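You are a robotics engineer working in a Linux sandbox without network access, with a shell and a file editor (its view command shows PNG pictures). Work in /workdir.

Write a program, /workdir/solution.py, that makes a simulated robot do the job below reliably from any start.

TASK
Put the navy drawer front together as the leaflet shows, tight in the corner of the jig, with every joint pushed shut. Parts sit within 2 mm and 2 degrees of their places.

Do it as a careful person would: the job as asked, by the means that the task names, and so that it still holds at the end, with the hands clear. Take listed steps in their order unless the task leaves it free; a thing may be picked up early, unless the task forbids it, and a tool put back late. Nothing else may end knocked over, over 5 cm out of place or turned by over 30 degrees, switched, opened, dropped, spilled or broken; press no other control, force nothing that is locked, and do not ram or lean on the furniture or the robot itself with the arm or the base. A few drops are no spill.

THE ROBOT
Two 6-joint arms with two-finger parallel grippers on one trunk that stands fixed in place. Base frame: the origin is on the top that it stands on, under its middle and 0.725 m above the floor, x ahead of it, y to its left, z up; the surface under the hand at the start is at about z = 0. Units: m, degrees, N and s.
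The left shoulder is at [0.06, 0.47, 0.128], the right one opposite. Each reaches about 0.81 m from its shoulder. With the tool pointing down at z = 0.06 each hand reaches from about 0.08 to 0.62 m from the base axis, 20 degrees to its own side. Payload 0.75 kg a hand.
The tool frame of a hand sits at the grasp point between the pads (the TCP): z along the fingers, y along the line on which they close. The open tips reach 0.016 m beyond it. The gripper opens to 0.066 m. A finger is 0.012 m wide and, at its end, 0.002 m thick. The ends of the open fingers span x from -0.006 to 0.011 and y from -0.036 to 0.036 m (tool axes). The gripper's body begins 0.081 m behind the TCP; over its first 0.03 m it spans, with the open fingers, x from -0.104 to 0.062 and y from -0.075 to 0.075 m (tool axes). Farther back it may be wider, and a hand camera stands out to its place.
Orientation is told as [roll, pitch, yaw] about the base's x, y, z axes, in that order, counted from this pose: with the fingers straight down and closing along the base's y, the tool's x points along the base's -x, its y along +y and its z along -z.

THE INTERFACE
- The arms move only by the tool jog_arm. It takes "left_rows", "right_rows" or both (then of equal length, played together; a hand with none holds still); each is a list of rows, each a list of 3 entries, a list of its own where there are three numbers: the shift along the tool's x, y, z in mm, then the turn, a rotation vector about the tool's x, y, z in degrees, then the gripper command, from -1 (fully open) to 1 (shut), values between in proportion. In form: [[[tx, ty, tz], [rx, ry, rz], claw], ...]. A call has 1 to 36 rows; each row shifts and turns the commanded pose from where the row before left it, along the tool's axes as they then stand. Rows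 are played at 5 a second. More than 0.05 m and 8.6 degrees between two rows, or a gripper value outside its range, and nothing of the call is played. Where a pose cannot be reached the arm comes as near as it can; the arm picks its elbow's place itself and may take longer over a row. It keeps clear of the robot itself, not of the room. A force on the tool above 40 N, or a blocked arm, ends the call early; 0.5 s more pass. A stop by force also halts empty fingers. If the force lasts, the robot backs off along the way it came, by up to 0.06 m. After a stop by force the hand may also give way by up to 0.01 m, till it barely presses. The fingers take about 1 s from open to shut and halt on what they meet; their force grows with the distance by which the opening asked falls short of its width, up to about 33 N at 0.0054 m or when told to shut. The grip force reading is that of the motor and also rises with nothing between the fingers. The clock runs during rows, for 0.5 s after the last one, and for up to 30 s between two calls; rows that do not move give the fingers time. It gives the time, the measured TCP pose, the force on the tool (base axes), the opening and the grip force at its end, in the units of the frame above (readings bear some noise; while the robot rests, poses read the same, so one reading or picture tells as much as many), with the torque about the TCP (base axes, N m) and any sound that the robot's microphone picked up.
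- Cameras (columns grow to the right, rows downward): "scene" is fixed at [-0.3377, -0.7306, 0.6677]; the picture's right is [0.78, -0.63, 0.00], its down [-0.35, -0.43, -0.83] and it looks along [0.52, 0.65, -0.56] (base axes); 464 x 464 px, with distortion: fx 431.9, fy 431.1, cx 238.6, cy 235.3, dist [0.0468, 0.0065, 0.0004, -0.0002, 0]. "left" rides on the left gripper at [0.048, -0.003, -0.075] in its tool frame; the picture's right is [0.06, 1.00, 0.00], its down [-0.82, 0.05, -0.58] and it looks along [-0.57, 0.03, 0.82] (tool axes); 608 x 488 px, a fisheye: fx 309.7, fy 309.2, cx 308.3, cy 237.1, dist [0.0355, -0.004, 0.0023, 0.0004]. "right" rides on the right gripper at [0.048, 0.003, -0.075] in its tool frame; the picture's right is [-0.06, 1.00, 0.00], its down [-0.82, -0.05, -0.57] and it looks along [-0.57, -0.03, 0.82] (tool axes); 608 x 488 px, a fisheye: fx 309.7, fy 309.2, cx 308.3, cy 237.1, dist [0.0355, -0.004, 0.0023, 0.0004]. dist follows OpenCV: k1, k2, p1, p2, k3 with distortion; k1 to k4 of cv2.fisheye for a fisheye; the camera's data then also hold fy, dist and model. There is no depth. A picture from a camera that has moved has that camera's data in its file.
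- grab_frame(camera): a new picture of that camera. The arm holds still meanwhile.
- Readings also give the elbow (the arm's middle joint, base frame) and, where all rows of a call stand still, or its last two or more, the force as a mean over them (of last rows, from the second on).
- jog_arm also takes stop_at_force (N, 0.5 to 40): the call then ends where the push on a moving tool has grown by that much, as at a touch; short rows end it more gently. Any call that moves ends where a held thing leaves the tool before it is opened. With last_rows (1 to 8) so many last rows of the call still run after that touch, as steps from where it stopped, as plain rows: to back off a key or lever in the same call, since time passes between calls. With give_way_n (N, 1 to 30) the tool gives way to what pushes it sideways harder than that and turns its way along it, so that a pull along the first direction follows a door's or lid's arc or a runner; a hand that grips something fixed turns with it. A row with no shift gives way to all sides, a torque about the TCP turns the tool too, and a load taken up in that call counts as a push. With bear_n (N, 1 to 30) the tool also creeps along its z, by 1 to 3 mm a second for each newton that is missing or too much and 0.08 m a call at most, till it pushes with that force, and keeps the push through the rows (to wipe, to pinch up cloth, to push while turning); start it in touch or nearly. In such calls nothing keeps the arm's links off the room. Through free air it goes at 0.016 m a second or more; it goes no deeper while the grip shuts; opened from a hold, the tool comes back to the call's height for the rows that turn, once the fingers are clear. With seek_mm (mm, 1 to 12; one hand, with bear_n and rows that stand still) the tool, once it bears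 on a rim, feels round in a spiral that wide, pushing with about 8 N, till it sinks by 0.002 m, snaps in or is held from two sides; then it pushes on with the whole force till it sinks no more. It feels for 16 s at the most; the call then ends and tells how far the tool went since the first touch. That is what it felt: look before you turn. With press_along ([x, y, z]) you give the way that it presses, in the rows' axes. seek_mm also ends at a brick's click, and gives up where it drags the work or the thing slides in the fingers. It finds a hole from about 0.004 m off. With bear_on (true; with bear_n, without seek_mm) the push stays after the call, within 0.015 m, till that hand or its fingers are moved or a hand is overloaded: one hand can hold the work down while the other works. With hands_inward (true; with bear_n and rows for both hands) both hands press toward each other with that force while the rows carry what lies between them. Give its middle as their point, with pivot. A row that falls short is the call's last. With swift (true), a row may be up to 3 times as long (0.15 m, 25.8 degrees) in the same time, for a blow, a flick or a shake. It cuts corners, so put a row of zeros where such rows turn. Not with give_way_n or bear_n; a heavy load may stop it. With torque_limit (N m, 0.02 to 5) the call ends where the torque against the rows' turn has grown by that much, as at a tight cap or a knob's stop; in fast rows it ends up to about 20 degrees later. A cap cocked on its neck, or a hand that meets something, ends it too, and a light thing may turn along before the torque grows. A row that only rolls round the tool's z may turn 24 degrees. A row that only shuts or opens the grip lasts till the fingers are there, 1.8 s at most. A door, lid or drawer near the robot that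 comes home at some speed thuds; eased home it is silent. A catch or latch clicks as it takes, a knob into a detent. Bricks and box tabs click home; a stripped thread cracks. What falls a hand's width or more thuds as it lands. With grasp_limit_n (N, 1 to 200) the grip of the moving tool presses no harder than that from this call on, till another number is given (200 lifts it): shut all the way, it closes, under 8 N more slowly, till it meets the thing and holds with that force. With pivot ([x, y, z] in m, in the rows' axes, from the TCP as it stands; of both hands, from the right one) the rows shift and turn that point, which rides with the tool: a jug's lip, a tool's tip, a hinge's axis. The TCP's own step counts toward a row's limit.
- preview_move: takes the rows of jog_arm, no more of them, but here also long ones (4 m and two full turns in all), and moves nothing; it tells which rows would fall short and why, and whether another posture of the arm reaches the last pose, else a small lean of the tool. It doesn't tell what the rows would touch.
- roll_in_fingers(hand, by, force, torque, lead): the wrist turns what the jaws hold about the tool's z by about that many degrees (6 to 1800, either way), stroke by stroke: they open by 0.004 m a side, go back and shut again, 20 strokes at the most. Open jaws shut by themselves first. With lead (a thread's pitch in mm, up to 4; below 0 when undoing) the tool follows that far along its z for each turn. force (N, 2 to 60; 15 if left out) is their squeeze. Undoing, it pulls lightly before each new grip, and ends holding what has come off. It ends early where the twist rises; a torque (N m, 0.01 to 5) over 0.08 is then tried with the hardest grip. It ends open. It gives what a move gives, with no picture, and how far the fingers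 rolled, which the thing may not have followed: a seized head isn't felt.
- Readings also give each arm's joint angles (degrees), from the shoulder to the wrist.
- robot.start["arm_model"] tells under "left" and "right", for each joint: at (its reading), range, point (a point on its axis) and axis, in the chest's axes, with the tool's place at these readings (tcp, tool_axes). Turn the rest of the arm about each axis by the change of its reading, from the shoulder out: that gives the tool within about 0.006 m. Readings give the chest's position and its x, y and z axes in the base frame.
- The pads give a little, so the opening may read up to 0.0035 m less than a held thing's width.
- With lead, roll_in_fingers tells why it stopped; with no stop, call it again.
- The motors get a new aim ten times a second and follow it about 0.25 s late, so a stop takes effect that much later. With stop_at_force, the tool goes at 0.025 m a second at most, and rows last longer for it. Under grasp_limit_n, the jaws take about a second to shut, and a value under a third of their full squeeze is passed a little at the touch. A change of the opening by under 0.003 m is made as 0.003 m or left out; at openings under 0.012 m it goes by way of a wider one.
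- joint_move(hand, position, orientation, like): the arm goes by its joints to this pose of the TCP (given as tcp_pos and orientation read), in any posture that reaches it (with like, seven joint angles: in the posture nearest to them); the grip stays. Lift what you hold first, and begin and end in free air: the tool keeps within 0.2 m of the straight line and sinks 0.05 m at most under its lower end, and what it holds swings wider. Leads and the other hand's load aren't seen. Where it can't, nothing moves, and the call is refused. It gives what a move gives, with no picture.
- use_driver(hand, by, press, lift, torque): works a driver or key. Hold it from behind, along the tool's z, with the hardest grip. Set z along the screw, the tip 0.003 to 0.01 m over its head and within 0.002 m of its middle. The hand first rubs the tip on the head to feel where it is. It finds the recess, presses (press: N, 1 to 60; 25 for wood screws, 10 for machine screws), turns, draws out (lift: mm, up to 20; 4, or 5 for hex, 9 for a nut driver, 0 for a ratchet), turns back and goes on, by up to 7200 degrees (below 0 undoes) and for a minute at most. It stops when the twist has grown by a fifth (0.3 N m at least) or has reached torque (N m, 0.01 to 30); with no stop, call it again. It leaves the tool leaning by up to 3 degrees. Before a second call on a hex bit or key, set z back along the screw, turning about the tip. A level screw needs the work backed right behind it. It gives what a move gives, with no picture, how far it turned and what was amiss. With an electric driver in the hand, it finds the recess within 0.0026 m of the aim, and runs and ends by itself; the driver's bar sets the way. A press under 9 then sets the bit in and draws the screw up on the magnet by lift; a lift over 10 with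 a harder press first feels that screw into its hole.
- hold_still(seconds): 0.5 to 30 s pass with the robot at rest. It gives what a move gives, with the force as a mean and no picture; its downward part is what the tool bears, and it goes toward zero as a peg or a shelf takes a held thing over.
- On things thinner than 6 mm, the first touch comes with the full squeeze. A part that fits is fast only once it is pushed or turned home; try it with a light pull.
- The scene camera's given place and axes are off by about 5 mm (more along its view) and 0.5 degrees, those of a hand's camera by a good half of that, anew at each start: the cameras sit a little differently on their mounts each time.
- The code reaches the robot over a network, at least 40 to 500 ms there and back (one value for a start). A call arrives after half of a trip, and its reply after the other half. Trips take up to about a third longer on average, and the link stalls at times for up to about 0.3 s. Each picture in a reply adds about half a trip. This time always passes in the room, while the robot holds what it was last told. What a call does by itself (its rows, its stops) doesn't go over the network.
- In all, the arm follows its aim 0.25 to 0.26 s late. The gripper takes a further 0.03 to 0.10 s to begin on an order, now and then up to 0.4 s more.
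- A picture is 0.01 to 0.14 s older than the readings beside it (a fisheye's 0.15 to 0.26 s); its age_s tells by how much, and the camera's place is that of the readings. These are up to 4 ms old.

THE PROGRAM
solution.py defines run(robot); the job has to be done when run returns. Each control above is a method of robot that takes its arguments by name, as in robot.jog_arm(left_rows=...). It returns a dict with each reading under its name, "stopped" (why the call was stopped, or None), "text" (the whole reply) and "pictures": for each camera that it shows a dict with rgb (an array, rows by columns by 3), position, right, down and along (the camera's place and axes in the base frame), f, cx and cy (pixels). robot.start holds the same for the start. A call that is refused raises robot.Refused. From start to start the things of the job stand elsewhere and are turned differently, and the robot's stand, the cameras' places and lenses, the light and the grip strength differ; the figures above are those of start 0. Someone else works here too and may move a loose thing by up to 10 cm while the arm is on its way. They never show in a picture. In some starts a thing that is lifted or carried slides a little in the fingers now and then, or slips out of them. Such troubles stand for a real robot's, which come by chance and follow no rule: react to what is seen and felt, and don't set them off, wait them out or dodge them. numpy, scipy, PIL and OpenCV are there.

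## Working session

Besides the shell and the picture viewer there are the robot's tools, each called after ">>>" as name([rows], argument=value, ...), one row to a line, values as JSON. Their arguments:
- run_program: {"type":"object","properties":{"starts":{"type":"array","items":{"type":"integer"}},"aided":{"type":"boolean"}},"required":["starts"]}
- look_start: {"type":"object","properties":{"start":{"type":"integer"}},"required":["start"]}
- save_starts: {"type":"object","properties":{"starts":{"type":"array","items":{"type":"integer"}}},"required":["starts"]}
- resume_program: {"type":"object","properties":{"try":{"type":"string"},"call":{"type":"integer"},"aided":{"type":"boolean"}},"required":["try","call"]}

Start 0 reads:
t: 0.0
left_tcp_pos: [0.3436, 0.0781, 0.2128]
left_orientation: [1.1, 0.8, -0.4]
left_force: [0.1, -0.2, -0.7]
left_ft_torque: [-0.02, -0.01, 0.03]
left_opening: 0.066
left_finger_force: 0.0
left_joint angles: [54.1, 27.7, 0.0, 53.4, 0.1, 100.3, 53.7]
left_elbow: [0.1731, 0.314, 0.3658]
right_tcp_pos: [0.3542, -0.2216, 0.2388]
right_orientation: [-0.8, 1.0, 0.2]
right_force: [0.6, -0.3, 0.4]
right_ft_torque: [0.01, 0.02, 0.02]
right_opening: 0.066
right_finger_force: 0.1
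right_joint angles: [40.2, 5.9, 0.0, 80.6, 0.1, 94.8, 39.9]
right_elbow: [0.129, -0.412, 0.4199]
chest position: [0.0001, 0.0001, 0.1282]
chest axes: [[1.0, 0.0, 0.0], [0.0, 1.0, 0.0], [0.0, 0.0, 1.0]]
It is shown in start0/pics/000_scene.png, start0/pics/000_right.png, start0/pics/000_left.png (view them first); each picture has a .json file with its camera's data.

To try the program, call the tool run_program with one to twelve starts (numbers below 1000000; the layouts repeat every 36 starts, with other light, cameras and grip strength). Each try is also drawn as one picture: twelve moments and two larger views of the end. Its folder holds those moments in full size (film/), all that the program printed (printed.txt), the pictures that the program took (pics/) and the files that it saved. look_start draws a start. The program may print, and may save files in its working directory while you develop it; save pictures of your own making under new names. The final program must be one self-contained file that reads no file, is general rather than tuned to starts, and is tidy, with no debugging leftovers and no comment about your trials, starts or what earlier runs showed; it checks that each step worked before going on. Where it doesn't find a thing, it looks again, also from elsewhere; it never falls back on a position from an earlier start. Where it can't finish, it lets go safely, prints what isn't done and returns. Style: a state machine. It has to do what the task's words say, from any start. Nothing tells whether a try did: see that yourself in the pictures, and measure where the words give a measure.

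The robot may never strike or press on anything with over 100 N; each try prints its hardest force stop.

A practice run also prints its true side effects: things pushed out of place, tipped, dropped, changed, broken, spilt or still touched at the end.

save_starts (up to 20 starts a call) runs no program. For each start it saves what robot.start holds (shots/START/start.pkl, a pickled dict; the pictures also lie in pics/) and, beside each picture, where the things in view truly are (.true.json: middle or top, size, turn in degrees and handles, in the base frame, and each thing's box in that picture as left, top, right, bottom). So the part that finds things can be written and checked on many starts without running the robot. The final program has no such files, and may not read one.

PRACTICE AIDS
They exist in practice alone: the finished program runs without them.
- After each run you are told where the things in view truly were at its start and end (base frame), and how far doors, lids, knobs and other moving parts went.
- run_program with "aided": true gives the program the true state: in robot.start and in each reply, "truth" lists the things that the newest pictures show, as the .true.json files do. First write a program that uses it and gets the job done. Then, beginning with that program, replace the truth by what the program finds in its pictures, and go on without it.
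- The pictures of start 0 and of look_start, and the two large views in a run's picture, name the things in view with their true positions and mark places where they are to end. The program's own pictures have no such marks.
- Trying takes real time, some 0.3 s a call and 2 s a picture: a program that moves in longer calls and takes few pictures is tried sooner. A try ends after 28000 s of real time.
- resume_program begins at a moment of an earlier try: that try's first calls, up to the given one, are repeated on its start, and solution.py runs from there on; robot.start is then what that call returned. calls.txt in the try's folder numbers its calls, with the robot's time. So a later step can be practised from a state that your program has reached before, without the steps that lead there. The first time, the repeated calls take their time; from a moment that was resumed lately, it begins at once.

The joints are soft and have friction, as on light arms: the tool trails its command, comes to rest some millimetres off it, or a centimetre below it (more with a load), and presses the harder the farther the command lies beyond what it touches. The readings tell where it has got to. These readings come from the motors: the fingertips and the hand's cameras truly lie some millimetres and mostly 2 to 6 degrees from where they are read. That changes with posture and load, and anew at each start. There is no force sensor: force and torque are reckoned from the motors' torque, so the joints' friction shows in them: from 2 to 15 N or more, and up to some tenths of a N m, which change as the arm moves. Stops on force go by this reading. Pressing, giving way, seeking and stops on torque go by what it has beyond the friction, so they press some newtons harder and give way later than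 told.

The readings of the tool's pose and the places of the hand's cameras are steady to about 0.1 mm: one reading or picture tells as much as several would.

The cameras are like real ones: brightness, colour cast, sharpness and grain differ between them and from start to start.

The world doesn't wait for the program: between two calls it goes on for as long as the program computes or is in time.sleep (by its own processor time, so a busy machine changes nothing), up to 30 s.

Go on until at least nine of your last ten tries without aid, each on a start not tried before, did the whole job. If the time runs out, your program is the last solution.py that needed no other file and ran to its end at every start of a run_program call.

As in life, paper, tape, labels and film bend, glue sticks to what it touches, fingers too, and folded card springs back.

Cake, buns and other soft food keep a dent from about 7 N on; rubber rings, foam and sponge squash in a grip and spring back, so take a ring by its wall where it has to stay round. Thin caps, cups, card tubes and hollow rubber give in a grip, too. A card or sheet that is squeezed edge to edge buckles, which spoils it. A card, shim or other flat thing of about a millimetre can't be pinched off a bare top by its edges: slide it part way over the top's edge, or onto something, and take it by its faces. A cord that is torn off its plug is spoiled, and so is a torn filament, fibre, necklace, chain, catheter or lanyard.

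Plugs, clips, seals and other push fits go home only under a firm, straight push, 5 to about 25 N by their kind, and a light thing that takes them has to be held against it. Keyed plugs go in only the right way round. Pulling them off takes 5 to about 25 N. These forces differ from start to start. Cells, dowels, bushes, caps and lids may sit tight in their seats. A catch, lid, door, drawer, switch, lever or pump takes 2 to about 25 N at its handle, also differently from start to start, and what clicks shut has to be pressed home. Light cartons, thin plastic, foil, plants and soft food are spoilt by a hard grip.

```bash
cd /workdir; ls -laR . | head -50; cat start0/pics/*.json; nproc; free -g; python3 -V
```

```text
.:
total 16
drwxr-xr-x  4 agent agent 4096 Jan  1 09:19 .
drwxr-xr-x 22 root  root  4096 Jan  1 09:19 ..
drwxr-xr-x  2 agent agent 4096 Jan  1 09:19 pics
drwxr-xr-x  3 agent agent 4096 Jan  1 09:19 start0

./pics:
total 8
drwxr-xr-x 2 agent agent 4096 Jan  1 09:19 .
drwxr-xr-x 4 agent agent 4096 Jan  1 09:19 ..

./start0:
total 12
drwxr-xr-x 3 agent agent 4096 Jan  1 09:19 .
drwxr-xr-x 4 agent agent 4096 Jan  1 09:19 ..
drwxr-xr-x 2 agent agent 4096 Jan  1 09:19 pics

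./start0/pics:
total 1220
drwxr-xr-x 2 agent agent   4096 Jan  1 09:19 .
drwxr-xr-x 3 agent agent   4096 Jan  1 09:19 ..
-rw-r--r-- 1 agent agent    270 Jan  1  1970 000_left.json
-rw-r--r-- 1 agent agent 472482 Jan  1  1970 000_left.png
-rw-r--r-- 1 agent agent    274 Jan  1  1970 000_right.json
-rw-r--r-- 1 agent agent 405131 Jan  1  1970 000_right.png
-rw-r--r-- 1 agent agent    276 Jan  1  1970 000_scene.json
-rw-r--r-- 1 agent agent 346900 Jan  1  1970 000_scene.png
{"position": [0.2971, 0.0748, 0.2893], "right": [-0.0536, 0.9984, 0.019], "down": [0.8245, 0.0335, 0.5649], "along": [0.5633, 0.046, -0.825], "f": 309.7, "cx": 308.3, "cy": 237.1, "fy": 309.2, "dist": [0.0355, -0.004, 0.0023, 0.0004], "model": "fisheye", "age_s": 0.168}{"position": [0.3077, -0.2178, 0.3143], "right": [0.0561, 0.9983, -0.0149], "down": [0.8265, -0.0381, 0.5616], "along": [0.5601, -0.0438, -0.8272], "f": 309.7, "cx": 308.3, "cy": 237.1, "fy": 309.2, "dist": [0.0355, -0.004, 0.0023, 0.0004], "model": "fisheye", "age_s": 0.2}{"position": [-0.3377, -0.7306, 0.6677], "right": [0.7806, -0.6251, 0.0], "down": [-0.3476, -0.434, -0.8311], "along": [0.5195, 0.6488, -0.5561], "f": 431.9, "cx": 238.6, "cy": 235.3, "fy": 431.1, "dist": [0.0468, 0.0065, 0.0004, -0.0002, 0], "model": "radial", "age_s": 0.02}2
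               total        used        free      shared  buff/cache   available
Mem:               3           0           3           0           0           3
Swap:              0           0           0
Python 3.13.15
```

View /workdir/start0/pics/000_scene.png

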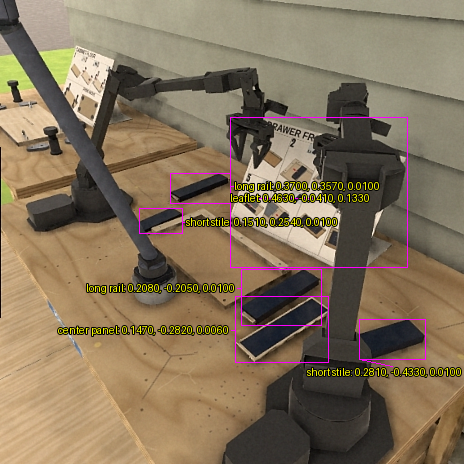

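View /workdir/start0/pics/000_right.png

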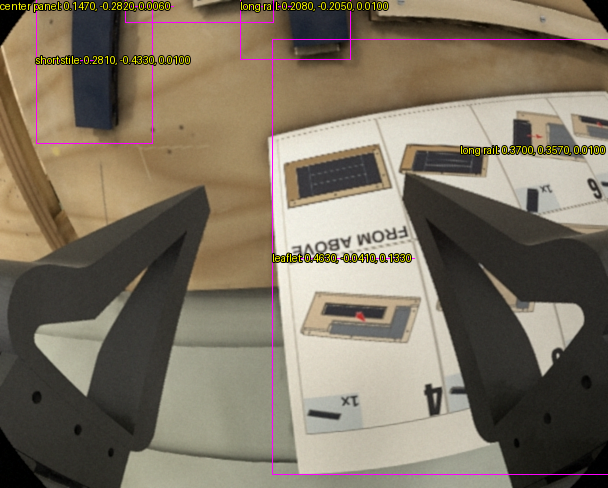

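View /workdir/start0/pics/000_left.png

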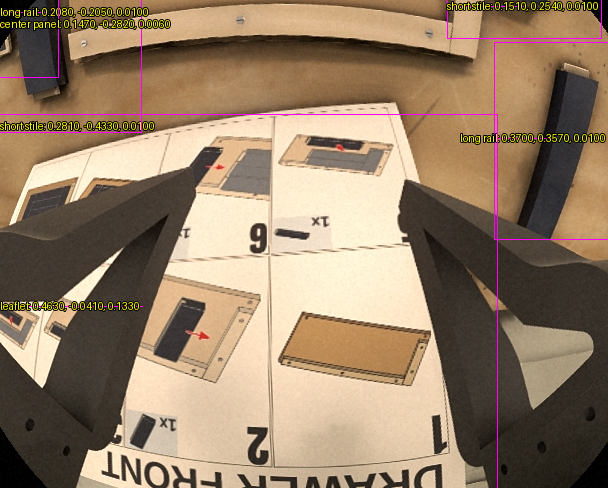

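>>> save_starts(starts=[0,1,2,3,4,5,6,7,8,9,10,11,12,13,14,15,16,17,18,19])

```text
shots/0: start.pkl, pics/000_scene.true.json, pics/000_right.true.json, pics/000_left.true.json
shots/1: start.pkl, pics/000_scene.true.json, pics/000_right.true.json, pics/000_left.true.json
shots/2: start.pkl, pics/000_scene.true.json, pics/000_right.true.json, pics/000_left.true.json
shots/3: start.pkl, pics/000_scene.true.json, pics/000_right.true.json, pics/000_left.true.json
shots/4: start.pkl, pics/000_scene.true.json, pics/000_right.true.json, pics/000_left.true.json
shots/5: start.pkl, pics/000_scene.true.json, pics/000_right.true.json, pics/000_left.true.json
shots/6: start.pkl, pics/000_scene.true.json, pics/000_right.true.json, pics/000_left.true.json
shots/7: start.pkl, pics/000_scene.true.json, pics/000_right.true.json, pics/000_left.true.json
shots/8: start.pkl, pics/000_scene.true.json, pics/000_right.true.json, pics/000_left.true.json
shots/9: start.pkl, pics/000_scene.true.json, pics/000_right.true.json, pics/000_left.true.json
shots/10: start.pkl, pics/000_scene.true.json, pics/000_right.true.json, pics/000_left.true.json
shots/11: start.pkl, pics/000_scene.true.json, pics/000_right.true.json, pics/000_left.true.json
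shots/12: start.pkl, pics/000_scene.true.json, pics/000_right.true.json, pics/000_left.true.json
shots/13: start.pkl, pics/000_scene.true.json, pics/000_right.true.json, pics/000_left.true.json
shots/14: start.pkl, pics/000_scene.true.json, pics/000_right.true.json, pics/000_left.true.json
shots/15: start.pkl, pics/000_scene.true.json, pics/000_right.true.json, pics/000_left.true.json
shots/16: start.pkl, pics/000_scene.true.json, pics/000_right.true.json, pics/000_left.true.json
shots/17: start.pkl, pics/000_scene.true.json, pics/000_right.true.json, pics/000_left.true.json
shots/18: start.pkl, pics/000_scene.true.json, pics/000_right.true.json, pics/000_left.true.json
shots/19: start.pkl, pics/000_scene.true.json, pics/000_right.true.json, pics/000_left.true.json
```

>>> look_start(start=1)

```text
t: 0.0
left_tcp_pos: [0.3252, 0.1384, 0.267]
left_orientation: [0.9, 0.8, -0.3]
left_force: [-0.4, 0.1, -0.9]
left_ft_torque: [0.01, -0.02, 0.03]
left_opening: 0.066
left_finger_force: 0.1
left_joint angles: [51.3, 15.2, 0.0, 62.4, 0.1, 103.7, 51.0]
left_elbow: [0.1449, 0.364, 0.4019]
right_tcp_pos: [0.271, -0.0974, 0.2702]
right_orientation: [-1.0, 0.6, 0.4]
right_force: [0.8, -0.2, 0.6]
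right_ft_torque: [0.0, 0.0, 0.01]
right_opening: 0.066
right_finger_force: 0.0
right_joint angles: [60.5, 16.2, 0.0, 60.3, 0.0, 104.8, 60.0]
right_elbow: [0.129, -0.3472, 0.4]
chest position: [0.0001, 0.0, 0.128]
chest axes: [[1.0, 0.0, 0.0], [0.0, 1.0, 0.0], [0.0, 0.0, 1.0]]
pictures: runs/002_start1/pics/000_scene.png, runs/002_start1/pics/000_right.png, runs/002_start1/pics/000_left.png
```

```bash
cd /workdir; cat shots/0/pics/000_scene.true.json; echo; cat shots/1/pics/000_scene.true.json; echo; python3 -c "
import pickle
d=pickle.load(open('shots/0/start.pkl','rb'))
for k,v in d.items():
    if k=='pictures':
        for c,p in v.items(): print(c,{a:(b if a!='rgb' else b.shape) for a,b in p.items()})
    else: print(k,v)
"; pip list 2>/dev/null
```

```text
{"time_s": 0.0, "things": [{"name": "short stile", "centre": [0.281, -0.433, 0.01], "size": [0.14, 0.049, 0.019], "yaw": -18.0, "tilt": 0, "foot_top_z": [0.0, 0.019], "box": [359, 319, 425, 359]}, {"name": "short stile", "centre": [0.151, 0.254, 0.01], "size": [0.14, 0.049, 0.019], "yaw": 6.0, "tilt": 0, "foot_top_z": [0.0, 0.019], "box": [139, 208, 182, 233]}, {"name": "long rail", "centre": [0.37, 0.357, 0.01], "size": [0.219, 0.049, 0.019], "yaw": 4.0, "tilt": 0, "foot_top_z": [0.0, 0.019], "box": [170, 173, 230, 203]}, {"name": "long rail", "centre": [0.208, -0.205, 0.01], "size": [0.219, 0.049, 0.019], "yaw": 2.0, "tilt": 0, "foot_top_z": [0.0, 0.019], "box": [241, 269, 321, 325]}, {"name": "center panel", "centre": [0.147, -0.282, 0.006], "size": [0.219, 0.059, 0.012], "yaw": 0.0, "tilt": 0, "foot_top_z": [0.0, 0.013], "box": [235, 296, 328, 362]}, {"name": "leaflet", "centre": [0.463, -0.041, 0.133], "size": [0.42, 0.193, 0.265], "yaw": -82.0, "tilt": 0, "foot_top_z": [0.0, 0.265], "box": [230, 117, 407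, 267]}]}
{"time_s": 0.0, "things": [{"name": "short stile", "centre": [0.403, -0.399, 0.01], "size": [0.14, 0.049, 0.019], "yaw": -133.0, "tilt": 0, "foot_top_z": [0.0, 0.019], "box": [259, 182, 294, 196]}, {"name": "short stile", "centre": [0.368, 0.358, 0.01], "size": [0.14, 0.049, 0.019], "yaw": 160.0, "tilt": 0, "foot_top_z": [0.0, 0.019], "box": [171, 271, 207, 299]}, {"name": "long rail", "centre": [0.295, 0.498, 0.01], "size": [0.219, 0.049, 0.019], "yaw": -30.0, "tilt": 0, "foot_top_z": [0.0, 0.019], "box": [164, 294, 207, 337]}, {"name": "long rail", "centre": [0.376, -0.174, 0.01], "size": [0.219, 0.049, 0.019], "yaw": 0.0, "tilt": 0, "foot_top_z": [0.0, 0.019], "box": [258, 210, 285, 225]}, {"name": "center panel", "centre": [0.293, -0.258, 0.006], "size": [0.219, 0.059, 0.012], "yaw": 6.0, "tilt": 0, "foot_top_z": [0.0, 0.013], "box": [263, 201, 313, 219]}, {"name": "leaflet", "centre": [0.602, 0.106, 0.133], "size": [0.42, 0.193, 0.265], "yaw": -90.0, "tilt": 0, "foot_top_z": [0.0, 0.265], "box": [120, 149, 221, 269]}]}
stopped None
text t: 0.0
left_tcp_pos: [0.3436, 0.0781, 0.2128]
left_orientation: [1.1, 0.8, -0.4]
left_force: [0.1, -0.2, -0.7]
left_ft_torque: [-0.02, -0.01, 0.03]
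left_opening: 0.066
left_finger_force: 0.0
left_joint angles: [54.1, 27.7, 0.0, 53.4, 0.1, 100.3, 53.7]
left_elbow: [0.1731, 0.314, 0.3658]
right_tcp_pos: [0.3542, -0.2216, 0.2388]
right_orientation: [-0.8, 1.0, 0.2]
right_force: [0.6, -0.3, 0.4]
right_ft_torque: [0.01, 0.02, 0.02]
right_opening: 0.066
right_finger_force: 0.1
right_joint angles: [40.2, 5.9, 0.0, 80.6, 0.1, 94.8, 39.9]
right_elbow: [0.129, -0.412, 0.4199]
chest position: [0.0001, 0.0001, 0.1282]
chest axes: [[1.0, 0.0, 0.0], [0.0, 1.0, 0.0], [0.0, 0.0, 1.0]]
t 0.0
left_tcp_pos [0.3436, 0.0781, 0.2128]
left_orientation [1.1, 0.8, -0.4]
left_force [0.1, -0.2, -0.7]
left_ft_torque [-0.02, -0.01, 0.03]
left_opening 0.066
left_finger_force 0.0
left_joint angles [54.1, 27.7, 0.0, 53.4, 0.1, 100.3, 53.7]
left_elbow [0.1731, 0.314, 0.3658]
right_tcp_pos [0.3542, -0.2216, 0.2388]
right_orientation [-0.8, 1.0, 0.2]
right_force [0.6, -0.3, 0.4]
right_ft_torque [0.01, 0.02, 0.02]
right_opening 0.066
right_finger_force 0.1
right_joint angles [40.2, 5.9, 0.0, 80.6, 0.1, 94.8, 39.9]
right_elbow [0.129, -0.412, 0.4199]
chest position [0.0001, 0.0001, 0.1282]
chest axes [[1.0, 0.0, 0.0], [0.0, 1.0, 0.0], [0.0, 0.0, 1.0]]
scene {'position': array([-0.3377, -0.7306,  0.6677]), 'right': array([ 0.7806, -0.6251,  0.    ]), 'down': array([-0.3476, -0.434 , -0.8311]), 'along': array([ 0.5195,  0.6488, -0.5561]), 'f': 431.9, 'cx': 238.6, 'cy': 235.3, 'fy': 431.1, 'dist': array([ 0.0468,  0.0065,  0.0004, -0.0002,  0.    ]), 'model': 'radial', 'age_s': 0.02, 'rgb': (464, 464, 3)}
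right {'position': array([ 0.3077, -0.2178,  0.3143]), 'right': array([ 0.0561,  0.9983, -0.0149]), 'down': array([ 0.8265, -0.0381,  0.5616]), 'along': array([ 0.5601, -0.0438, -0.8272]), 'f': 309.7, 'cx': 308.3, 'cy': 237.1, 'fy': 309.2, 'dist': array([ 0.0355, -0.004 ,  0.0023,  0.0004]), 'model': 'fisheye', 'age_s': 0.2, 'rgb': (488, 608, 3)}
left {'position': array([0.2971, 0.0748, 0.2893]), 'right': array([-0.0536,  0.9984,  0.019 ]), 'down': array([0.8245, 0.0335, 0.5649]), 'along': array([ 0.5633,  0.046 , -0.825 ]), 'f': 309.7, 'cx': 308.3, 'cy': 237.1, 'fy': 309.2, 'dist': array([ 0.0355, -0.004 ,  0.0023,  0.0004]), 'model': 'fisheye', 'age_s': 0.168, 'rgb': (488, 608, 3)}
arm_model {'left': {'at': [54.09, 27.7, 0.0, 53.38, 0.05, 100.28, 53.69], 'range': [[-175.0, 175.0], [-104.0, 70.0], [0.0, 0.0], [2.0, 178.0], [-175.0, 175.0], [-105.0, 126.0], [-175.0, 175.0]], 'point': [[0.06, 0.47, -0.048], [0.06, 0.47, 0.0], [0.06, 0.47, 0.0], [0.1727, 0.3143, 0.238], [0.2886, 0.1543, 0.269], [0.3465, 0.0743, 0.2845], [0.345, 0.0763, 0.1798]], 'axis': [[0.0, 0.0, -1.0], [0.81, 0.5865, 0.0], [0.0, 0.0, 0.0], [0.81, 0.5865, 0.0], [-0.5794, 0.8002, -0.1551], [0.81, 0.5864, -0.0009], [0.0146, -0.0187, 0.9997]], 'slides': [False, False, False, False, False, False, False], 'tcp': [0.3437, 0.078, 0.0848], 'tool_axes': [[-0.9999, 0.0062, 0.014], [0.0065, 0.9998, 0.0186], [-0.0138, 0.0187, -0.9997]]}, 'right': {'at': [40.18, 5.92, 0.0, 80.61, 0.07, 94.79, 39.94], 'range': [[-175.0, 175.0], [-104.0, 70.0], [0.0, 0.0], [2.0, 178.0], [-175.0, 175.0], [-105.0, 126.0], [-175.0, 175.0]], 'point': [[0.06, -0.47, -0.048], [0.06, -0.47, 0.0], [0.06, -0.47, 0.0], [0.1289, -0.4118, 0.2923], [0.2814, -0.283, 0.3044], [0.3577, -0.2186, 0.3105], [0.3557, -0.2201, 0.2058]], 'axis': [[0.0, 0.0,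 1.0], [-0.6452, 0.764, 0.0], [0.0, 0.0, 0.0], [-0.6452, 0.764, 0.0], [0.7626, 0.644, 0.0606], [-0.6453, 0.764, 0.0012], [-0.0182, -0.0139, -0.9997]], 'slides': [False, False, False, False, False, False, False], 'tcp': [0.3541, -0.2214, 0.1108], 'tool_axes': [[-0.9998, -0.0034, 0.0175], [-0.0037, 0.9999, -0.0138], [-0.0174, -0.0139, -0.9998]]}}
```

View /workdir/runs/002_start1/pics/000_scene.png

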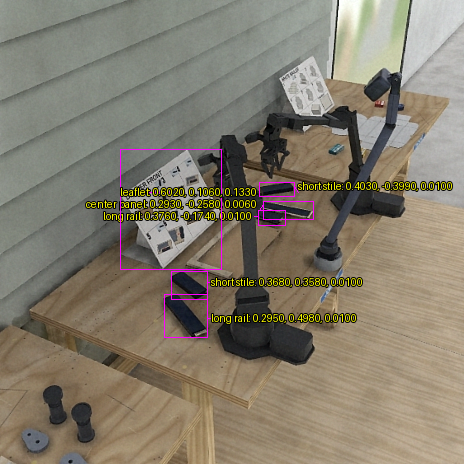

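>>> save_starts(starts=[20,21,22,23,24,25,26,27,28,29,30,31,32,33,34,35])

```text
shots/20: start.pkl, pics/000_scene.true.json, pics/000_right.true.json, pics/000_left.true.json
shots/21: start.pkl, pics/000_scene.true.json, pics/000_right.true.json, pics/000_left.true.json
shots/22: start.pkl, pics/000_scene.true.json, pics/000_right.true.json, pics/000_left.true.json
shots/23: start.pkl, pics/000_scene.true.json, pics/000_right.true.json, pics/000_left.true.json
shots/24: start.pkl, pics/000_scene.true.json, pics/000_right.true.json, pics/000_left.true.json
shots/25: start.pkl, pics/000_scene.true.json, pics/000_right.true.json, pics/000_left.true.json
shots/26: start.pkl, pics/000_scene.true.json, pics/000_right.true.json, pics/000_left.true.json
shots/27: start.pkl, pics/000_scene.true.json, pics/000_right.true.json, pics/000_left.true.json
shots/28: start.pkl, pics/000_scene.true.json, pics/000_right.true.json, pics/000_left.true.json
shots/29: start.pkl, pics/000_scene.true.json, pics/000_right.true.json, pics/000_left.true.json
shots/30: start.pkl, pics/000_scene.true.json, pics/000_right.true.json, pics/000_left.true.json
shots/31: start.pkl, pics/000_scene.true.json, pics/000_right.true.json, pics/000_left.true.json
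shots/32: start.pkl, pics/000_scene.true.json, pics/000_right.true.json, pics/000_left.true.json
shots/33: start.pkl, pics/000_scene.true.json, pics/000_right.true.json, pics/000_left.true.json
shots/34: start.pkl, pics/000_scene.true.json, pics/000_right.true.json, pics/000_left.true.json
shots/35: start.pkl, pics/000_scene.true.json, pics/000_right.true.json, pics/000_left.true.json
```

```bash
cd /workdir; mkdir -p v; cat > mont.py <<'E'
import pickle,numpy as np,cv2,json
for g in range(3):
    ims=[]
    for s in range(g*12,g*12+12):
        d=pickle.load(open(f'shots/{s}/start.pkl','rb'))
        im=d['pictures']['scene']['rgb'].copy()
        im=cv2.resize(im,(464,464))
        cv2.putText(im,str(s),(5,25),0,0.9,(255,0,0),2)
        ims.append(im)
    M=np.vstack([np.hstack(ims[i*4:i*4+4]) for i in range(3)])
    cv2.imwrite(f'v/m{g}.png',M[...,::-1])
for s in range(36):
    d=pickle.load(open(f'shots/{s}/start.pkl','rb'))
    T={}
    for c in ['scene','left','right']:
        for t in json.load(open(f'shots/{s}/pics/000_{c}.true.json'))['things']:
            T[(t['name'],tuple(t['centre']))]=t
    print(s, d['pictures']['scene']['position'], d['pictures']['scene']['rgb'].shape, d['pictures']['left']['rgb'].shape, d['arm_model']['left']['point'][1], d['chest position'])
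    for k,t in sorted(T.items()): print('    ',t['name'],t['centre'],t['size'],t['yaw'],t['tilt'])
E
python3 mont.py
```

```text
0 [-0.3377 -0.7306  0.6677] (464, 464, 3) (488, 608, 3) [0.06, 0.47, 0.0] [0.0001, 0.0001, 0.1282]
     center panel [0.147, -0.282, 0.006] [0.219, 0.059, 0.012] 0.0 0
     leaflet [0.463, -0.041, 0.133] [0.42, 0.193, 0.265] -82.0 0
     long rail [0.208, -0.205, 0.01] [0.219, 0.049, 0.019] 2.0 0
     long rail [0.37, 0.357, 0.01] [0.219, 0.049, 0.019] 4.0 0
     short stile [0.151, 0.254, 0.01] [0.14, 0.049, 0.019] 6.0 0
     short stile [0.281, -0.433, 0.01] [0.14, 0.049, 0.019] -18.0 0
1 [-0.6278  1.7718  1.337 ] (464, 464, 3) (488, 608, 3) [0.06, 0.47, 0.0] [0.0001, 0.0, 0.128]
     center panel [0.293, -0.258, 0.006] [0.219, 0.059, 0.012] 6.0 0
     leaflet [0.602, 0.106, 0.133] [0.42, 0.193, 0.265] -90.0 0
     long rail [0.295, 0.498, 0.01] [0.219, 0.049, 0.019] -30.0 0
     long rail [0.376, -0.174, 0.01] [0.219, 0.049, 0.019] 0.0 0
     short stile [0.368, 0.358, 0.01] [0.14, 0.049, 0.019] 160.0 0
     short stile [0.403, -0.399, 0.01] [0.14, 0.049, 0.019] -133.0 0
2 [-0.2603 -1.126   1.376 ] (464, 464, 3) (488, 608, 3) [0.06, 0.47, 0.0] [0.0002, -0.0001, 0.1279]
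     center panel [0.31, -0.308, 0.006] [0.219, 0.059, 0.012] -6.0 0
     leaflet [0.652, 0.141, 0.133] [0.42, 0.193, 0.265] -90.0 0
     long rail [0.253, -0.219, 0.01] [0.219, 0.049, 0.019] 3.0 0
     long rail [0.254, 0.337, 0.01] [0.219, 0.049, 0.019] 177.0 0
     short stile [0.231, 0.261, 0.01] [0.14, 0.049, 0.019] 180.0 0
     short stile [0.299, -0.454, 0.01] [0.14, 0.049, 0.019] -168.0 0
3 [0.0627 0.6393 0.9576] (464, 464, 3) (488, 608, 3) [0.06, 0.47, 0.0] [0.0, -0.0, 0.128]
     center panel [0.504, -0.277, 0.006] [0.219, 0.059, 0.012] 5.0 0
     leaflet [0.614, 0.098, 0.133] [0.42, 0.193, 0.265] -90.0 0
     long rail [0.29, 0.49, 0.01] [0.219, 0.049, 0.019] -37.0 0
     long rail [0.312, -0.154, 0.01] [0.219, 0.049, 0.019] 0.0 0
     short stile [0.221, -0.283, 0.01] [0.14, 0.049, 0.019] 45.0 0
     short stile [0.331, 0.353, 0.01] [0.14, 0.049, 0.019] 4.0 0
4 [-0.5482  1.4225  1.0923] (464, 464, 3) (488, 608, 3) [0.06, 0.47, 0.0] [-0.0001, -0.0002, 0.1281]
     center panel [0.378, -0.282, 0.006] [0.219, 0.059, 0.012] -6.0 0
     leaflet [0.586, 0.152, 0.133] [0.42, 0.193, 0.265] -91.0 0
     long rail [0.357, -0.171, 0.01] [0.219, 0.049, 0.019] -3.0 0
     long rail [0.443, 0.508, 0.01] [0.219, 0.049, 0.019] -106.0 0
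     short stile [0.259, -0.375, 0.01] [0.14, 0.049, 0.019] -170.0 0
     short stile [0.389, 0.334, 0.01] [0.14, 0.049, 0.019] 179.0 0
5 [-0.395  -0.6116  0.7122] (464, 464, 3) (488, 608, 3) [0.06, 0.47, 0.0] [0.0001, -0.0, 0.128]
     center panel [0.367, -0.343, 0.006] [0.219, 0.059, 0.012] -2.0 0
     leaflet [0.622, -0.077, 0.133] [0.42, 0.193, 0.265] -98.0 0
     long rail [0.227, -0.259, 0.01] [0.219, 0.049, 0.019] -176.0 0
     long rail [0.23, 0.377, 0.01] [0.219, 0.049, 0.019] 51.0 0
     short stile [0.207, 0.216, 0.01] [0.14, 0.049, 0.019] 18.0 0
     short stile [0.279, -0.512, 0.01] [0.14, 0.049, 0.019] 51.0 0
6 [-0.1268  0.6854  1.2243] (464, 464, 3) (488, 608, 3) [0.06, 0.47, 0.0] [0.0, -0.0002, 0.128]
     center panel [0.355, -0.348, 0.006] [0.219, 0.059, 0.012] 1.0 0
     leaflet [0.606, 0.039, 0.133] [0.42, 0.193, 0.265] -87.0 0
     long rail [0.351, -0.264, 0.01] [0.219, 0.049, 0.019] 6.0 0
     long rail [0.441, 0.361, 0.01] [0.219, 0.049, 0.019] -163.0 0
     short stile [0.33, 0.255, 0.01] [0.14, 0.049, 0.019] -175.0 0
     short stile [0.39, -0.478, 0.01] [0.14, 0.049, 0.019] 138.0 0
7 [-0.2027  0.7337  1.1815] (464, 464, 3) (488, 608, 3) [0.06, 0.47, 0.0] [0.0001, -0.0, 0.1278]
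     center panel [0.282, -0.378, 0.006] [0.219, 0.059, 0.012] 3.0 0
     leaflet [0.589, -0.048, 0.133] [0.42, 0.193, 0.265] -90.0 0
     long rail [0.325, 0.383, 0.01] [0.219, 0.049, 0.019] -4.0 0
     long rail [0.353, -0.271, 0.01] [0.219, 0.049, 0.019] -2.0 0
     short stile [0.221, -0.512, 0.01] [0.14, 0.049, 0.019] 70.0 0
     short stile [0.26, 0.261, 0.01] [0.14, 0.049, 0.019] -153.0 0
8 [-0.5445 -1.3572  1.1197] (464, 464, 3) (488, 608, 3) [0.06, 0.47, 0.0] [-0.0001, 0.0001, 0.1282]
     center panel [0.36, -0.352, 0.006] [0.219, 0.059, 0.012] 4.0 0
     leaflet [0.633, 0.061, 0.133] [0.42, 0.193, 0.265] -90.0 0
     long rail [0.377, -0.271, 0.01] [0.219, 0.049, 0.019] 0.0 0
     long rail [0.391, 0.406, 0.01] [0.219, 0.049, 0.019] -8.0 0
     short stile [0.223, 0.246, 0.01] [0.14, 0.049, 0.019] 14.0 0
     short stile [0.318, -0.508, 0.01] [0.14, 0.049, 0.019] -143.0 0
9 [-0.1926 -0.7242  1.266 ] (464, 464, 3) (488, 608, 3) [0.06, 0.47, 0.0] [-0.0, 0.0002, 0.128]
     center panel [0.373, -0.364, 0.006] [0.219, 0.059, 0.012] 0.0 0
     leaflet [0.627, 0.013, 0.133] [0.42, 0.193, 0.265] -97.0 0
     long rail [0.362, 0.456, 0.01] [0.219, 0.049, 0.019] -16.0 0
     long rail [0.416, -0.261, 0.01] [0.219, 0.049, 0.019] -177.0 0
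     short stile [0.283, 0.231, 0.01] [0.14, 0.049, 0.019] 11.0 0
     short stile [0.402, -0.49, 0.01] [0.14, 0.049, 0.019] 151.0 0
10 [-0.1187  0.6408  0.9   ] (464, 464, 3) (488, 608, 3) [0.06, 0.47, 0.0] [0.0, 0.0001, 0.128]
     center panel [0.355, -0.248, 0.006] [0.219, 0.059, 0.012] 1.0 0
     leaflet [0.631, 0.031, 0.133] [0.42, 0.193, 0.265] -93.0 0
     long rail [0.301, -0.166, 0.01] [0.219, 0.049, 0.019] -5.0 0
     long rail [0.507, 0.422, 0.01] [0.219, 0.049, 0.019] 70.0 0
     short stile [0.289, -0.383, 0.01] [0.14, 0.049, 0.019] 16.0 0
     short stile [0.374, 0.421, 0.01] [0.14, 0.049, 0.019] 123.0 0
11 [ 0.0164 -0.6952  0.9045] (464, 464, 3) (488, 608, 3) [0.06, 0.47, 0.0] [0.0, 0.0001, 0.128]
     center panel [0.296, -0.349, 0.006] [0.219, 0.059, 0.012] 5.0 0
     leaflet [0.592, -0.114, 0.133] [0.42, 0.193, 0.265] -90.0 0
     long rail [0.306, 0.423, 0.01] [0.219, 0.049, 0.019] -27.0 0
     long rail [0.338, -0.267, 0.01] [0.219, 0.049, 0.019] 2.0 0
     short stile [0.288, 0.229, 0.01] [0.14, 0.049, 0.019] 7.0 0
     short stile [0.317, -0.502, 0.01] [0.14, 0.049, 0.019] -161.0 0
12 [-0.0913  0.7393  0.7125] (464, 464, 3) (488, 608, 3) [0.06, 0.47, 0.0] [-0.0002, -0.0001, 0.128]
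     center panel [0.443, -0.379, 0.006] [0.219, 0.059, 0.012] 92.0 0
     leaflet [0.616, -0.083, 0.133] [0.42, 0.193, 0.265] -82.0 0
     long rail [0.177, -0.288, 0.01] [0.219, 0.049, 0.019] 167.0 0
     long rail [0.533, 0.299, 0.01] [0.219, 0.049, 0.019] 29.0 0
     short stile [0.245, -0.485, 0.01] [0.14, 0.049, 0.019] 18.0 0
     short stile [0.325, 0.229, 0.01] [0.14, 0.049, 0.019] 127.0 0
13 [-0.1823  0.1457  1.4904] (464, 464, 3) (488, 608, 3) [0.06, 0.47, 0.0] [-0.0001, -0.0001, 0.1279]
     center panel [0.287, -0.315, 0.006] [0.219, 0.059, 0.012] -8.0 0
     leaflet [0.55, 0.069, 0.133] [0.42, 0.193, 0.265] -80.0 0
     long rail [0.257, -0.214, 0.01] [0.219, 0.049, 0.019] -4.0 0
     long rail [0.346, 0.473, 0.01] [0.219, 0.049, 0.019] -142.0 0
     short stile [0.259, -0.435, 0.01] [0.14, 0.049, 0.019] 17.0 0
     short stile [0.322, 0.28, 0.01] [0.14, 0.049, 0.019] 177.0 0
14 [-0.0654  0.4786  0.8569] (464, 464, 3) (488, 608, 3) [0.06, 0.47, 0.0] [0.0001, -0.0002, 0.128]
     center panel [0.325, -0.401, 0.006] [0.219, 0.059, 0.012] -1.0 0
     leaflet [0.601, -0.123, 0.133] [0.42, 0.193, 0.265] -90.0 0
     long rail [0.257, 0.309, 0.01] [0.219, 0.049, 0.019] -173.0 0
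     long rail [0.324, -0.311, 0.01] [0.219, 0.049, 0.019] -8.0 0
     short stile [0.244, -0.511, 0.01] [0.14, 0.049, 0.019] -37.0 0
     short stile [0.436, 0.18, 0.01] [0.14, 0.049, 0.019] 137.0 0
15 [-0.212   0.685   1.2286] (464, 464, 3) (488, 608, 3) [0.06, 0.47, 0.0] [-0.0, 0.0001, 0.1283]
     center panel [0.418, -0.375, 0.006] [0.219, 0.059, 0.012] -10.0 0
     leaflet [0.643, 0.039, 0.133] [0.42, 0.193, 0.265] -89.0 0
     long rail [0.263, -0.243, 0.01] [0.219, 0.049, 0.019] -17.0 0
     long rail [0.296, 0.402, 0.01] [0.219, 0.049, 0.019] -50.0 0
     short stile [0.378, -0.496, 0.01] [0.14, 0.049, 0.019] 167.0 0
     short stile [0.423, 0.234, 0.01] [0.14, 0.049, 0.019] 158.0 0
16 [-0.142   0.6232  0.9955] (464, 464, 3) (488, 608, 3) [0.06, 0.47, 0.0] [0.0001, 0.0, 0.1278]
     center panel [0.324, -0.335, 0.006] [0.219, 0.059, 0.012] 2.0 0
     leaflet [0.551, 0.059, 0.133] [0.42, 0.193, 0.265] -90.0 0
     long rail [0.318, -0.254, 0.01] [0.219, 0.049, 0.019] 1.0 0
     long rail [0.377, 0.439, 0.01] [0.219, 0.049, 0.019] 69.0 0
     short stile [0.164, 0.285, 0.01] [0.14, 0.049, 0.019] -64.0 0
     short stile [0.371, -0.463, 0.01] [0.14, 0.049, 0.019] 127.0 0
17 [-0.1966 -0.8606  1.2325] (464, 464, 3) (488, 608, 3) [0.06, 0.47, 0.0] [0.0, 0.0001, 0.1282]
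     center panel [0.413, -0.367, 0.006] [0.219, 0.059, 0.012] -2.0 0
     leaflet [0.62, -0.062, 0.133] [0.42, 0.193, 0.265] -84.0 0
     long rail [0.335, -0.264, 0.01] [0.219, 0.049, 0.019] -5.0 0
     long rail [0.454, 0.428, 0.01] [0.219, 0.049, 0.019] -20.0 0
     short stile [0.209, -0.469, 0.01] [0.14, 0.049, 0.019] -95.0 0
     short stile [0.387, 0.268, 0.01] [0.14, 0.049, 0.019] 155.0 0
18 [-0.4551  0.9076  1.3797] (464, 464, 3) (488, 608, 3) [0.06, 0.47, 0.0] [-0.0001, 0.0001, 0.1281]
     center panel [0.351, -0.406, 0.006] [0.219, 0.059, 0.012] 0.0 0
     leaflet [0.616, 0.014, 0.133] [0.42, 0.193, 0.265] -95.0 0
     long rail [0.397, -0.322, 0.01] [0.219, 0.049, 0.019] -2.0 0
     long rail [0.521, 0.319, 0.01] [0.219, 0.049, 0.019] -11.0 0
     short stile [0.374, 0.207, 0.01] [0.14, 0.049, 0.019] 156.0 0
     short stile [0.448, -0.532, 0.01] [0.14, 0.049, 0.019] 57.0 0
19 [-0.3192 -0.8502  1.0566] (464, 464, 3) (488, 608, 3) [0.06, 0.47, 0.0] [-0.0, -0.0, 0.1279]
     center panel [0.317, -0.38, 0.006] [0.219, 0.059, 0.012] 6.0 0
     leaflet [0.645, -0.069, 0.133] [0.42, 0.193, 0.265] -92.0 0
     long rail [0.252, 0.457, 0.01] [0.219, 0.049, 0.019] 88.0 0
     long rail [0.384, -0.263, 0.01] [0.219, 0.049, 0.019] -2.0 0
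     short stile [0.345, -0.512, 0.01] [0.14, 0.049, 0.019] 2.0 0
     short stile [0.517, 0.225, 0.01] [0.14, 0.049, 0.019] 163.0 0
20 [-0.3131  0.49    0.874 ] (464, 464, 3) (488, 608, 3) [0.06, 0.47, 0.0] [-0.0001, -0.0, 0.1279]
     center panel [0.355, -0.348, 0.006] [0.219, 0.059, 0.012] 1.0 0
     leaflet [0.586, -0.003, 0.133] [0.42, 0.193, 0.265] -81.0 0
     long rail [0.298, -0.255, 0.01] [0.219, 0.049, 0.019] -9.0 0
     long rail [0.316, 0.453, 0.01] [0.219, 0.049, 0.019] -101.0 0
     short stile [0.328, 0.247, 0.01] [0.14, 0.049, 0.019] -25.0 0
     short stile [0.35, -0.483, 0.01] [0.14, 0.049, 0.019] 172.0 0
21 [-0.283  -0.3508  0.9376] (464, 464, 3) (488, 608, 3) [0.06, 0.47, 0.0] [-0.0, -0.0001, 0.128]
     center panel [0.4, -0.269, 0.006] [0.219, 0.059, 0.012] -12.0 0
     leaflet [0.582, 0.16, 0.133] [0.42, 0.193, 0.265] -98.0 0
     long rail [0.259, 0.48, 0.01] [0.219, 0.049, 0.019] 59.0 0
     long rail [0.362, -0.165, 0.01] [0.219, 0.049, 0.019] -179.0 0
     short stile [0.256, -0.413, 0.01] [0.14, 0.049, 0.019] -123.0 0
     short stile [0.267, 0.317, 0.01] [0.14, 0.049, 0.019] -10.0 0
22 [-0.1574  0.5132  0.9078] (464, 464, 3) (488, 608, 3) [0.06, 0.47, 0.0] [0.0002, 0.0001, 0.1281]
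     center panel [0.305, -0.398, 0.006] [0.219, 0.059, 0.012] 1.0 0
     leaflet [0.561, -0.153, 0.133] [0.42, 0.193, 0.265] -86.0 0
     long rail [0.202, 0.302, 0.01] [0.219, 0.049, 0.019] -11.0 0
     long rail [0.272, -0.323, 0.01] [0.219, 0.049, 0.019] 1.0 0
     short stile [0.29, -0.517, 0.01] [0.14, 0.049, 0.019] 18.0 0
     short stile [0.42, 0.21, 0.01] [0.14, 0.049, 0.019] 16.0 0
23 [-0.2875  1.0169  0.9896] (464, 464, 3) (488, 608, 3) [0.06, 0.47, 0.0] [-0.0, 0.0002, 0.128]
     center panel [0.336, -0.29, 0.006] [0.219, 0.059, 0.012] 167.0 0
     leaflet [0.621, 0.107, 0.133] [0.42, 0.193, 0.265] -90.0 0
     long rail [0.268, -0.178, 0.01] [0.219, 0.049, 0.019] 171.0 0
     long rail [0.347, 0.491, 0.01] [0.219, 0.049, 0.019] -170.0 0
     short stile [0.179, 0.307, 0.01] [0.14, 0.049, 0.019] -150.0 0
     short stile [0.263, -0.399, 0.01] [0.14, 0.049, 0.019] -3.0 0
24 [-0.4542 -1.2003  1.2178] (464, 464, 3) (488, 608, 3) [0.06, 0.47, 0.0] [0.0001, -0.0001, 0.1281]
     center panel [0.3, -0.284, 0.006] [0.219, 0.059, 0.012] -13.0 0
     leaflet [0.626, 0.073, 0.133] [0.42, 0.193, 0.265] -88.0 0
     long rail [0.182, -0.16, 0.01] [0.219, 0.049, 0.019] 177.0 0
     long rail [0.337, 0.447, 0.01] [0.219, 0.049, 0.019] 5.0 0
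     short stile [0.281, -0.426, 0.01] [0.14, 0.049, 0.019] 179.0 0
     short stile [0.438, 0.341, 0.01] [0.14, 0.049, 0.019] -2.0 0
25 [-0.0091  0.5504  0.9219] (464, 464, 3) (488, 608, 3) [0.06, 0.47, 0.0] [0.0001, 0.0, 0.1278]
     center panel [0.354, -0.418, 0.006] [0.219, 0.059, 0.012] 0.0 0
     leaflet [0.601, -0.084, 0.133] [0.42, 0.193, 0.265] -91.0 0
     long rail [0.311, -0.317, 0.01] [0.219, 0.049, 0.019] -3.0 0
     long rail [0.379, 0.336, 0.01] [0.219, 0.049, 0.019] -22.0 0
     short stile [0.357, -0.578, 0.01] [0.14, 0.049, 0.019] 58.0 0
     short stile [0.382, 0.201, 0.01] [0.14, 0.049, 0.019] 165.0 0
26 [-0.1028  0.7041  0.8758] (464, 464, 3) (488, 608, 3) [0.06, 0.47, 0.0] [-0.0001, -0.0001, 0.1281]
     center panel [0.384, -0.246, 0.006] [0.219, 0.059, 0.012] 4.0 0
     leaflet [0.594, 0.101, 0.133] [0.42, 0.193, 0.265] -91.0 0
     long rail [0.239, 0.497, 0.01] [0.219, 0.049, 0.019] -61.0 0
     long rail [0.291, -0.16, 0.01] [0.219, 0.049, 0.019] 3.0 0
     short stile [0.26, 0.319, 0.01] [0.14, 0.049, 0.019] -166.0 0
     short stile [0.391, -0.348, 0.01] [0.14, 0.049, 0.019] -159.0 0
27 [-0.3312 -0.6064  0.6681] (464, 464, 3) (488, 608, 3) [0.06, 0.47, 0.0] [-0.0, -0.0003, 0.1281]
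     center panel [0.257, -0.355, 0.006] [0.219, 0.059, 0.012] 3.0 0
     leaflet [0.576, 0.08, 0.133] [0.42, 0.193, 0.265] -92.0 0
     long rail [0.264, 0.386, 0.01] [0.219, 0.049, 0.019] -158.0 0
     long rail [0.324, -0.26, 0.01] [0.219, 0.049, 0.019] 6.0 0
     short stile [0.322, 0.249, 0.01] [0.14, 0.049, 0.019] -16.0 0
     short stile [0.421, -0.405, 0.01] [0.14, 0.049, 0.019] 89.0 0
28 [-0.0554  0.2958  1.1084] (464, 464, 3) (488, 608, 3) [0.06, 0.47, 0.0] [0.0002, -0.0002, 0.1279]
     center panel [0.388, -0.265, 0.006] [0.219, 0.059, 0.012] -1.0 0
     leaflet [0.612, 0.1, 0.133] [0.42, 0.193, 0.265] -99.0 0
     long rail [0.298, -0.158, 0.01] [0.219, 0.049, 0.019] 2.0 0
     long rail [0.341, 0.537, 0.01] [0.219, 0.049, 0.019] -42.0 0
     short stile [0.363, 0.345, 0.01] [0.14, 0.049, 0.019] 19.0 0
     short stile [0.382, -0.367, 0.01] [0.14, 0.049, 0.019] 173.0 0
29 [-0.2399 -0.7205  0.7498] (464, 464, 3) (488, 608, 3) [0.06, 0.47, 0.0] [0.0002, 0.0001, 0.1279]
     center panel [0.223, -0.269, 0.006] [0.219, 0.059, 0.012] -179.0 0
     leaflet [0.504, 0.205, 0.133] [0.42, 0.193, 0.265] -95.0 0
     long rail [0.085, -0.162, 0.01] [0.219, 0.049, 0.019] 168.0 0
     long rail [0.288, 0.542, 0.01] [0.219, 0.049, 0.019] -172.0 0
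     short stile [0.186, 0.361, 0.01] [0.14, 0.049, 0.019] -171.0 0
     short stile [0.228, -0.382, 0.01] [0.14, 0.049, 0.019] -160.0 0
30 [-0.1852 -0.8678  1.1645] (464, 464, 3) (488, 608, 3) [0.06, 0.47, 0.0] [-0.0, -0.0001, 0.128]
     center panel [0.279, -0.367, 0.006] [0.219, 0.059, 0.012] -2.0 0
     leaflet [0.629, -0.111, 0.133] [0.42, 0.193, 0.265] -86.0 0
     long rail [0.252, 0.352, 0.01] [0.219, 0.049, 0.019] 176.0 0
     long rail [0.336, -0.258, 0.01] [0.219, 0.049, 0.019] -4.0 0
     short stile [0.235, -0.519, 0.01] [0.14, 0.049, 0.019] -122.0 0
     short stile [0.402, 0.235, 0.01] [0.14, 0.049, 0.019] -157.0 0
31 [-0.1508 -0.9179  1.0633] (464, 464, 3) (488, 608, 3) [0.06, 0.47, 0.0] [0.0001, 0.0, 0.128]
     center panel [0.521, -0.276, 0.006] [0.219, 0.059, 0.012] -61.0 0
     leaflet [0.635, 0.067, 0.133] [0.42, 0.193, 0.265] -86.0 0
     long rail [0.179, -0.109, 0.01] [0.219, 0.049, 0.019] -71.0 0
     long rail [0.249, 0.502, 0.01] [0.219, 0.049, 0.019] -41.0 0
     short stile [0.194, -0.403, 0.01] [0.14, 0.049, 0.019] -84.0 0
     short stile [0.278, 0.346, 0.01] [0.14, 0.049, 0.019] 2.0 0
32 [-0.2685  1.3411  1.1725] (464, 464, 3) (488, 608, 3) [0.06, 0.47, 0.0] [0.0001, -0.0002, 0.128]
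     center panel [0.176, -0.292, 0.006] [0.219, 0.059, 0.012] -79.0 0
     leaflet [0.639, 0.113, 0.133] [0.42, 0.193, 0.265] -92.0 0
     long rail [0.505, -0.199, 0.01] [0.219, 0.049, 0.019] 160.0 0
     long rail [0.513, 0.44, 0.01] [0.219, 0.049, 0.019] 174.0 0
     short stile [0.307, 0.391, 0.01] [0.14, 0.049, 0.019] -137.0 0
     short stile [0.367, -0.367, 0.01] [0.14, 0.049, 0.019] 49.0 0
33 [-0.5581  0.9185  1.3566] (464, 464, 3) (488, 608, 3) [0.06, 0.47, 0.0] [-0.0001, 0.0002, 0.1281]
     center panel [0.464, -0.386, 0.006] [0.219, 0.059, 0.012] 8.0 0
     leaflet [0.625, -0.065, 0.133] [0.42, 0.193, 0.265] -91.0 0
     long rail [0.288, 0.41, 0.01] [0.219, 0.049, 0.019] 1.0 0
     long rail [0.394, -0.248, 0.01] [0.219, 0.049, 0.019] -2.0 0
     short stile [0.228, -0.539, 0.01] [0.14, 0.049, 0.019] 34.0 0
     short stile [0.335, 0.254, 0.01] [0.14, 0.049, 0.019] -27.0 0
34 [0.0275 0.8992 0.7602] (464, 464, 3) (488, 608, 3) [0.06, 0.47, 0.0] [0.0, 0.0, 0.128]
     center panel [0.367, -0.251, 0.006] [0.219, 0.059, 0.012] 1.0 0
     leaflet [0.637, 0.126, 0.133] [0.42, 0.193, 0.265] -87.0 0
     long rail [0.246, 0.528, 0.01] [0.219, 0.049, 0.019] 150.0 0
     long rail [0.372, -0.173, 0.01] [0.219, 0.049, 0.019] 0.0 0
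     short stile [0.139, -0.278, 0.01] [0.14, 0.049, 0.019] -66.0 0
     short stile [0.438, 0.365, 0.01] [0.14, 0.049, 0.019] 46.0 0
35 [0.0202 0.9803 1.0797] (464, 464, 3) (488, 608, 3) [0.06, 0.47, 0.0] [-0.0002, 0.0001, 0.1281]
     center panel [0.355, -0.298, 0.006] [0.219, 0.059, 0.012] 1.0 0
     leaflet [0.602, -0.007, 0.133] [0.42, 0.193, 0.265] -97.0 0
     long rail [0.333, -0.211, 0.01] [0.219, 0.049, 0.019] -5.0 0
     long rail [0.337, 0.424, 0.01] [0.219, 0.049, 0.019] 1.0 0
     short stile [0.117, 0.152, 0.01] [0.14, 0.049, 0.019] 173.0 0
     short stile [0.344, -0.407, 0.01] [0.14, 0.049, 0.019] 145.0 0
```

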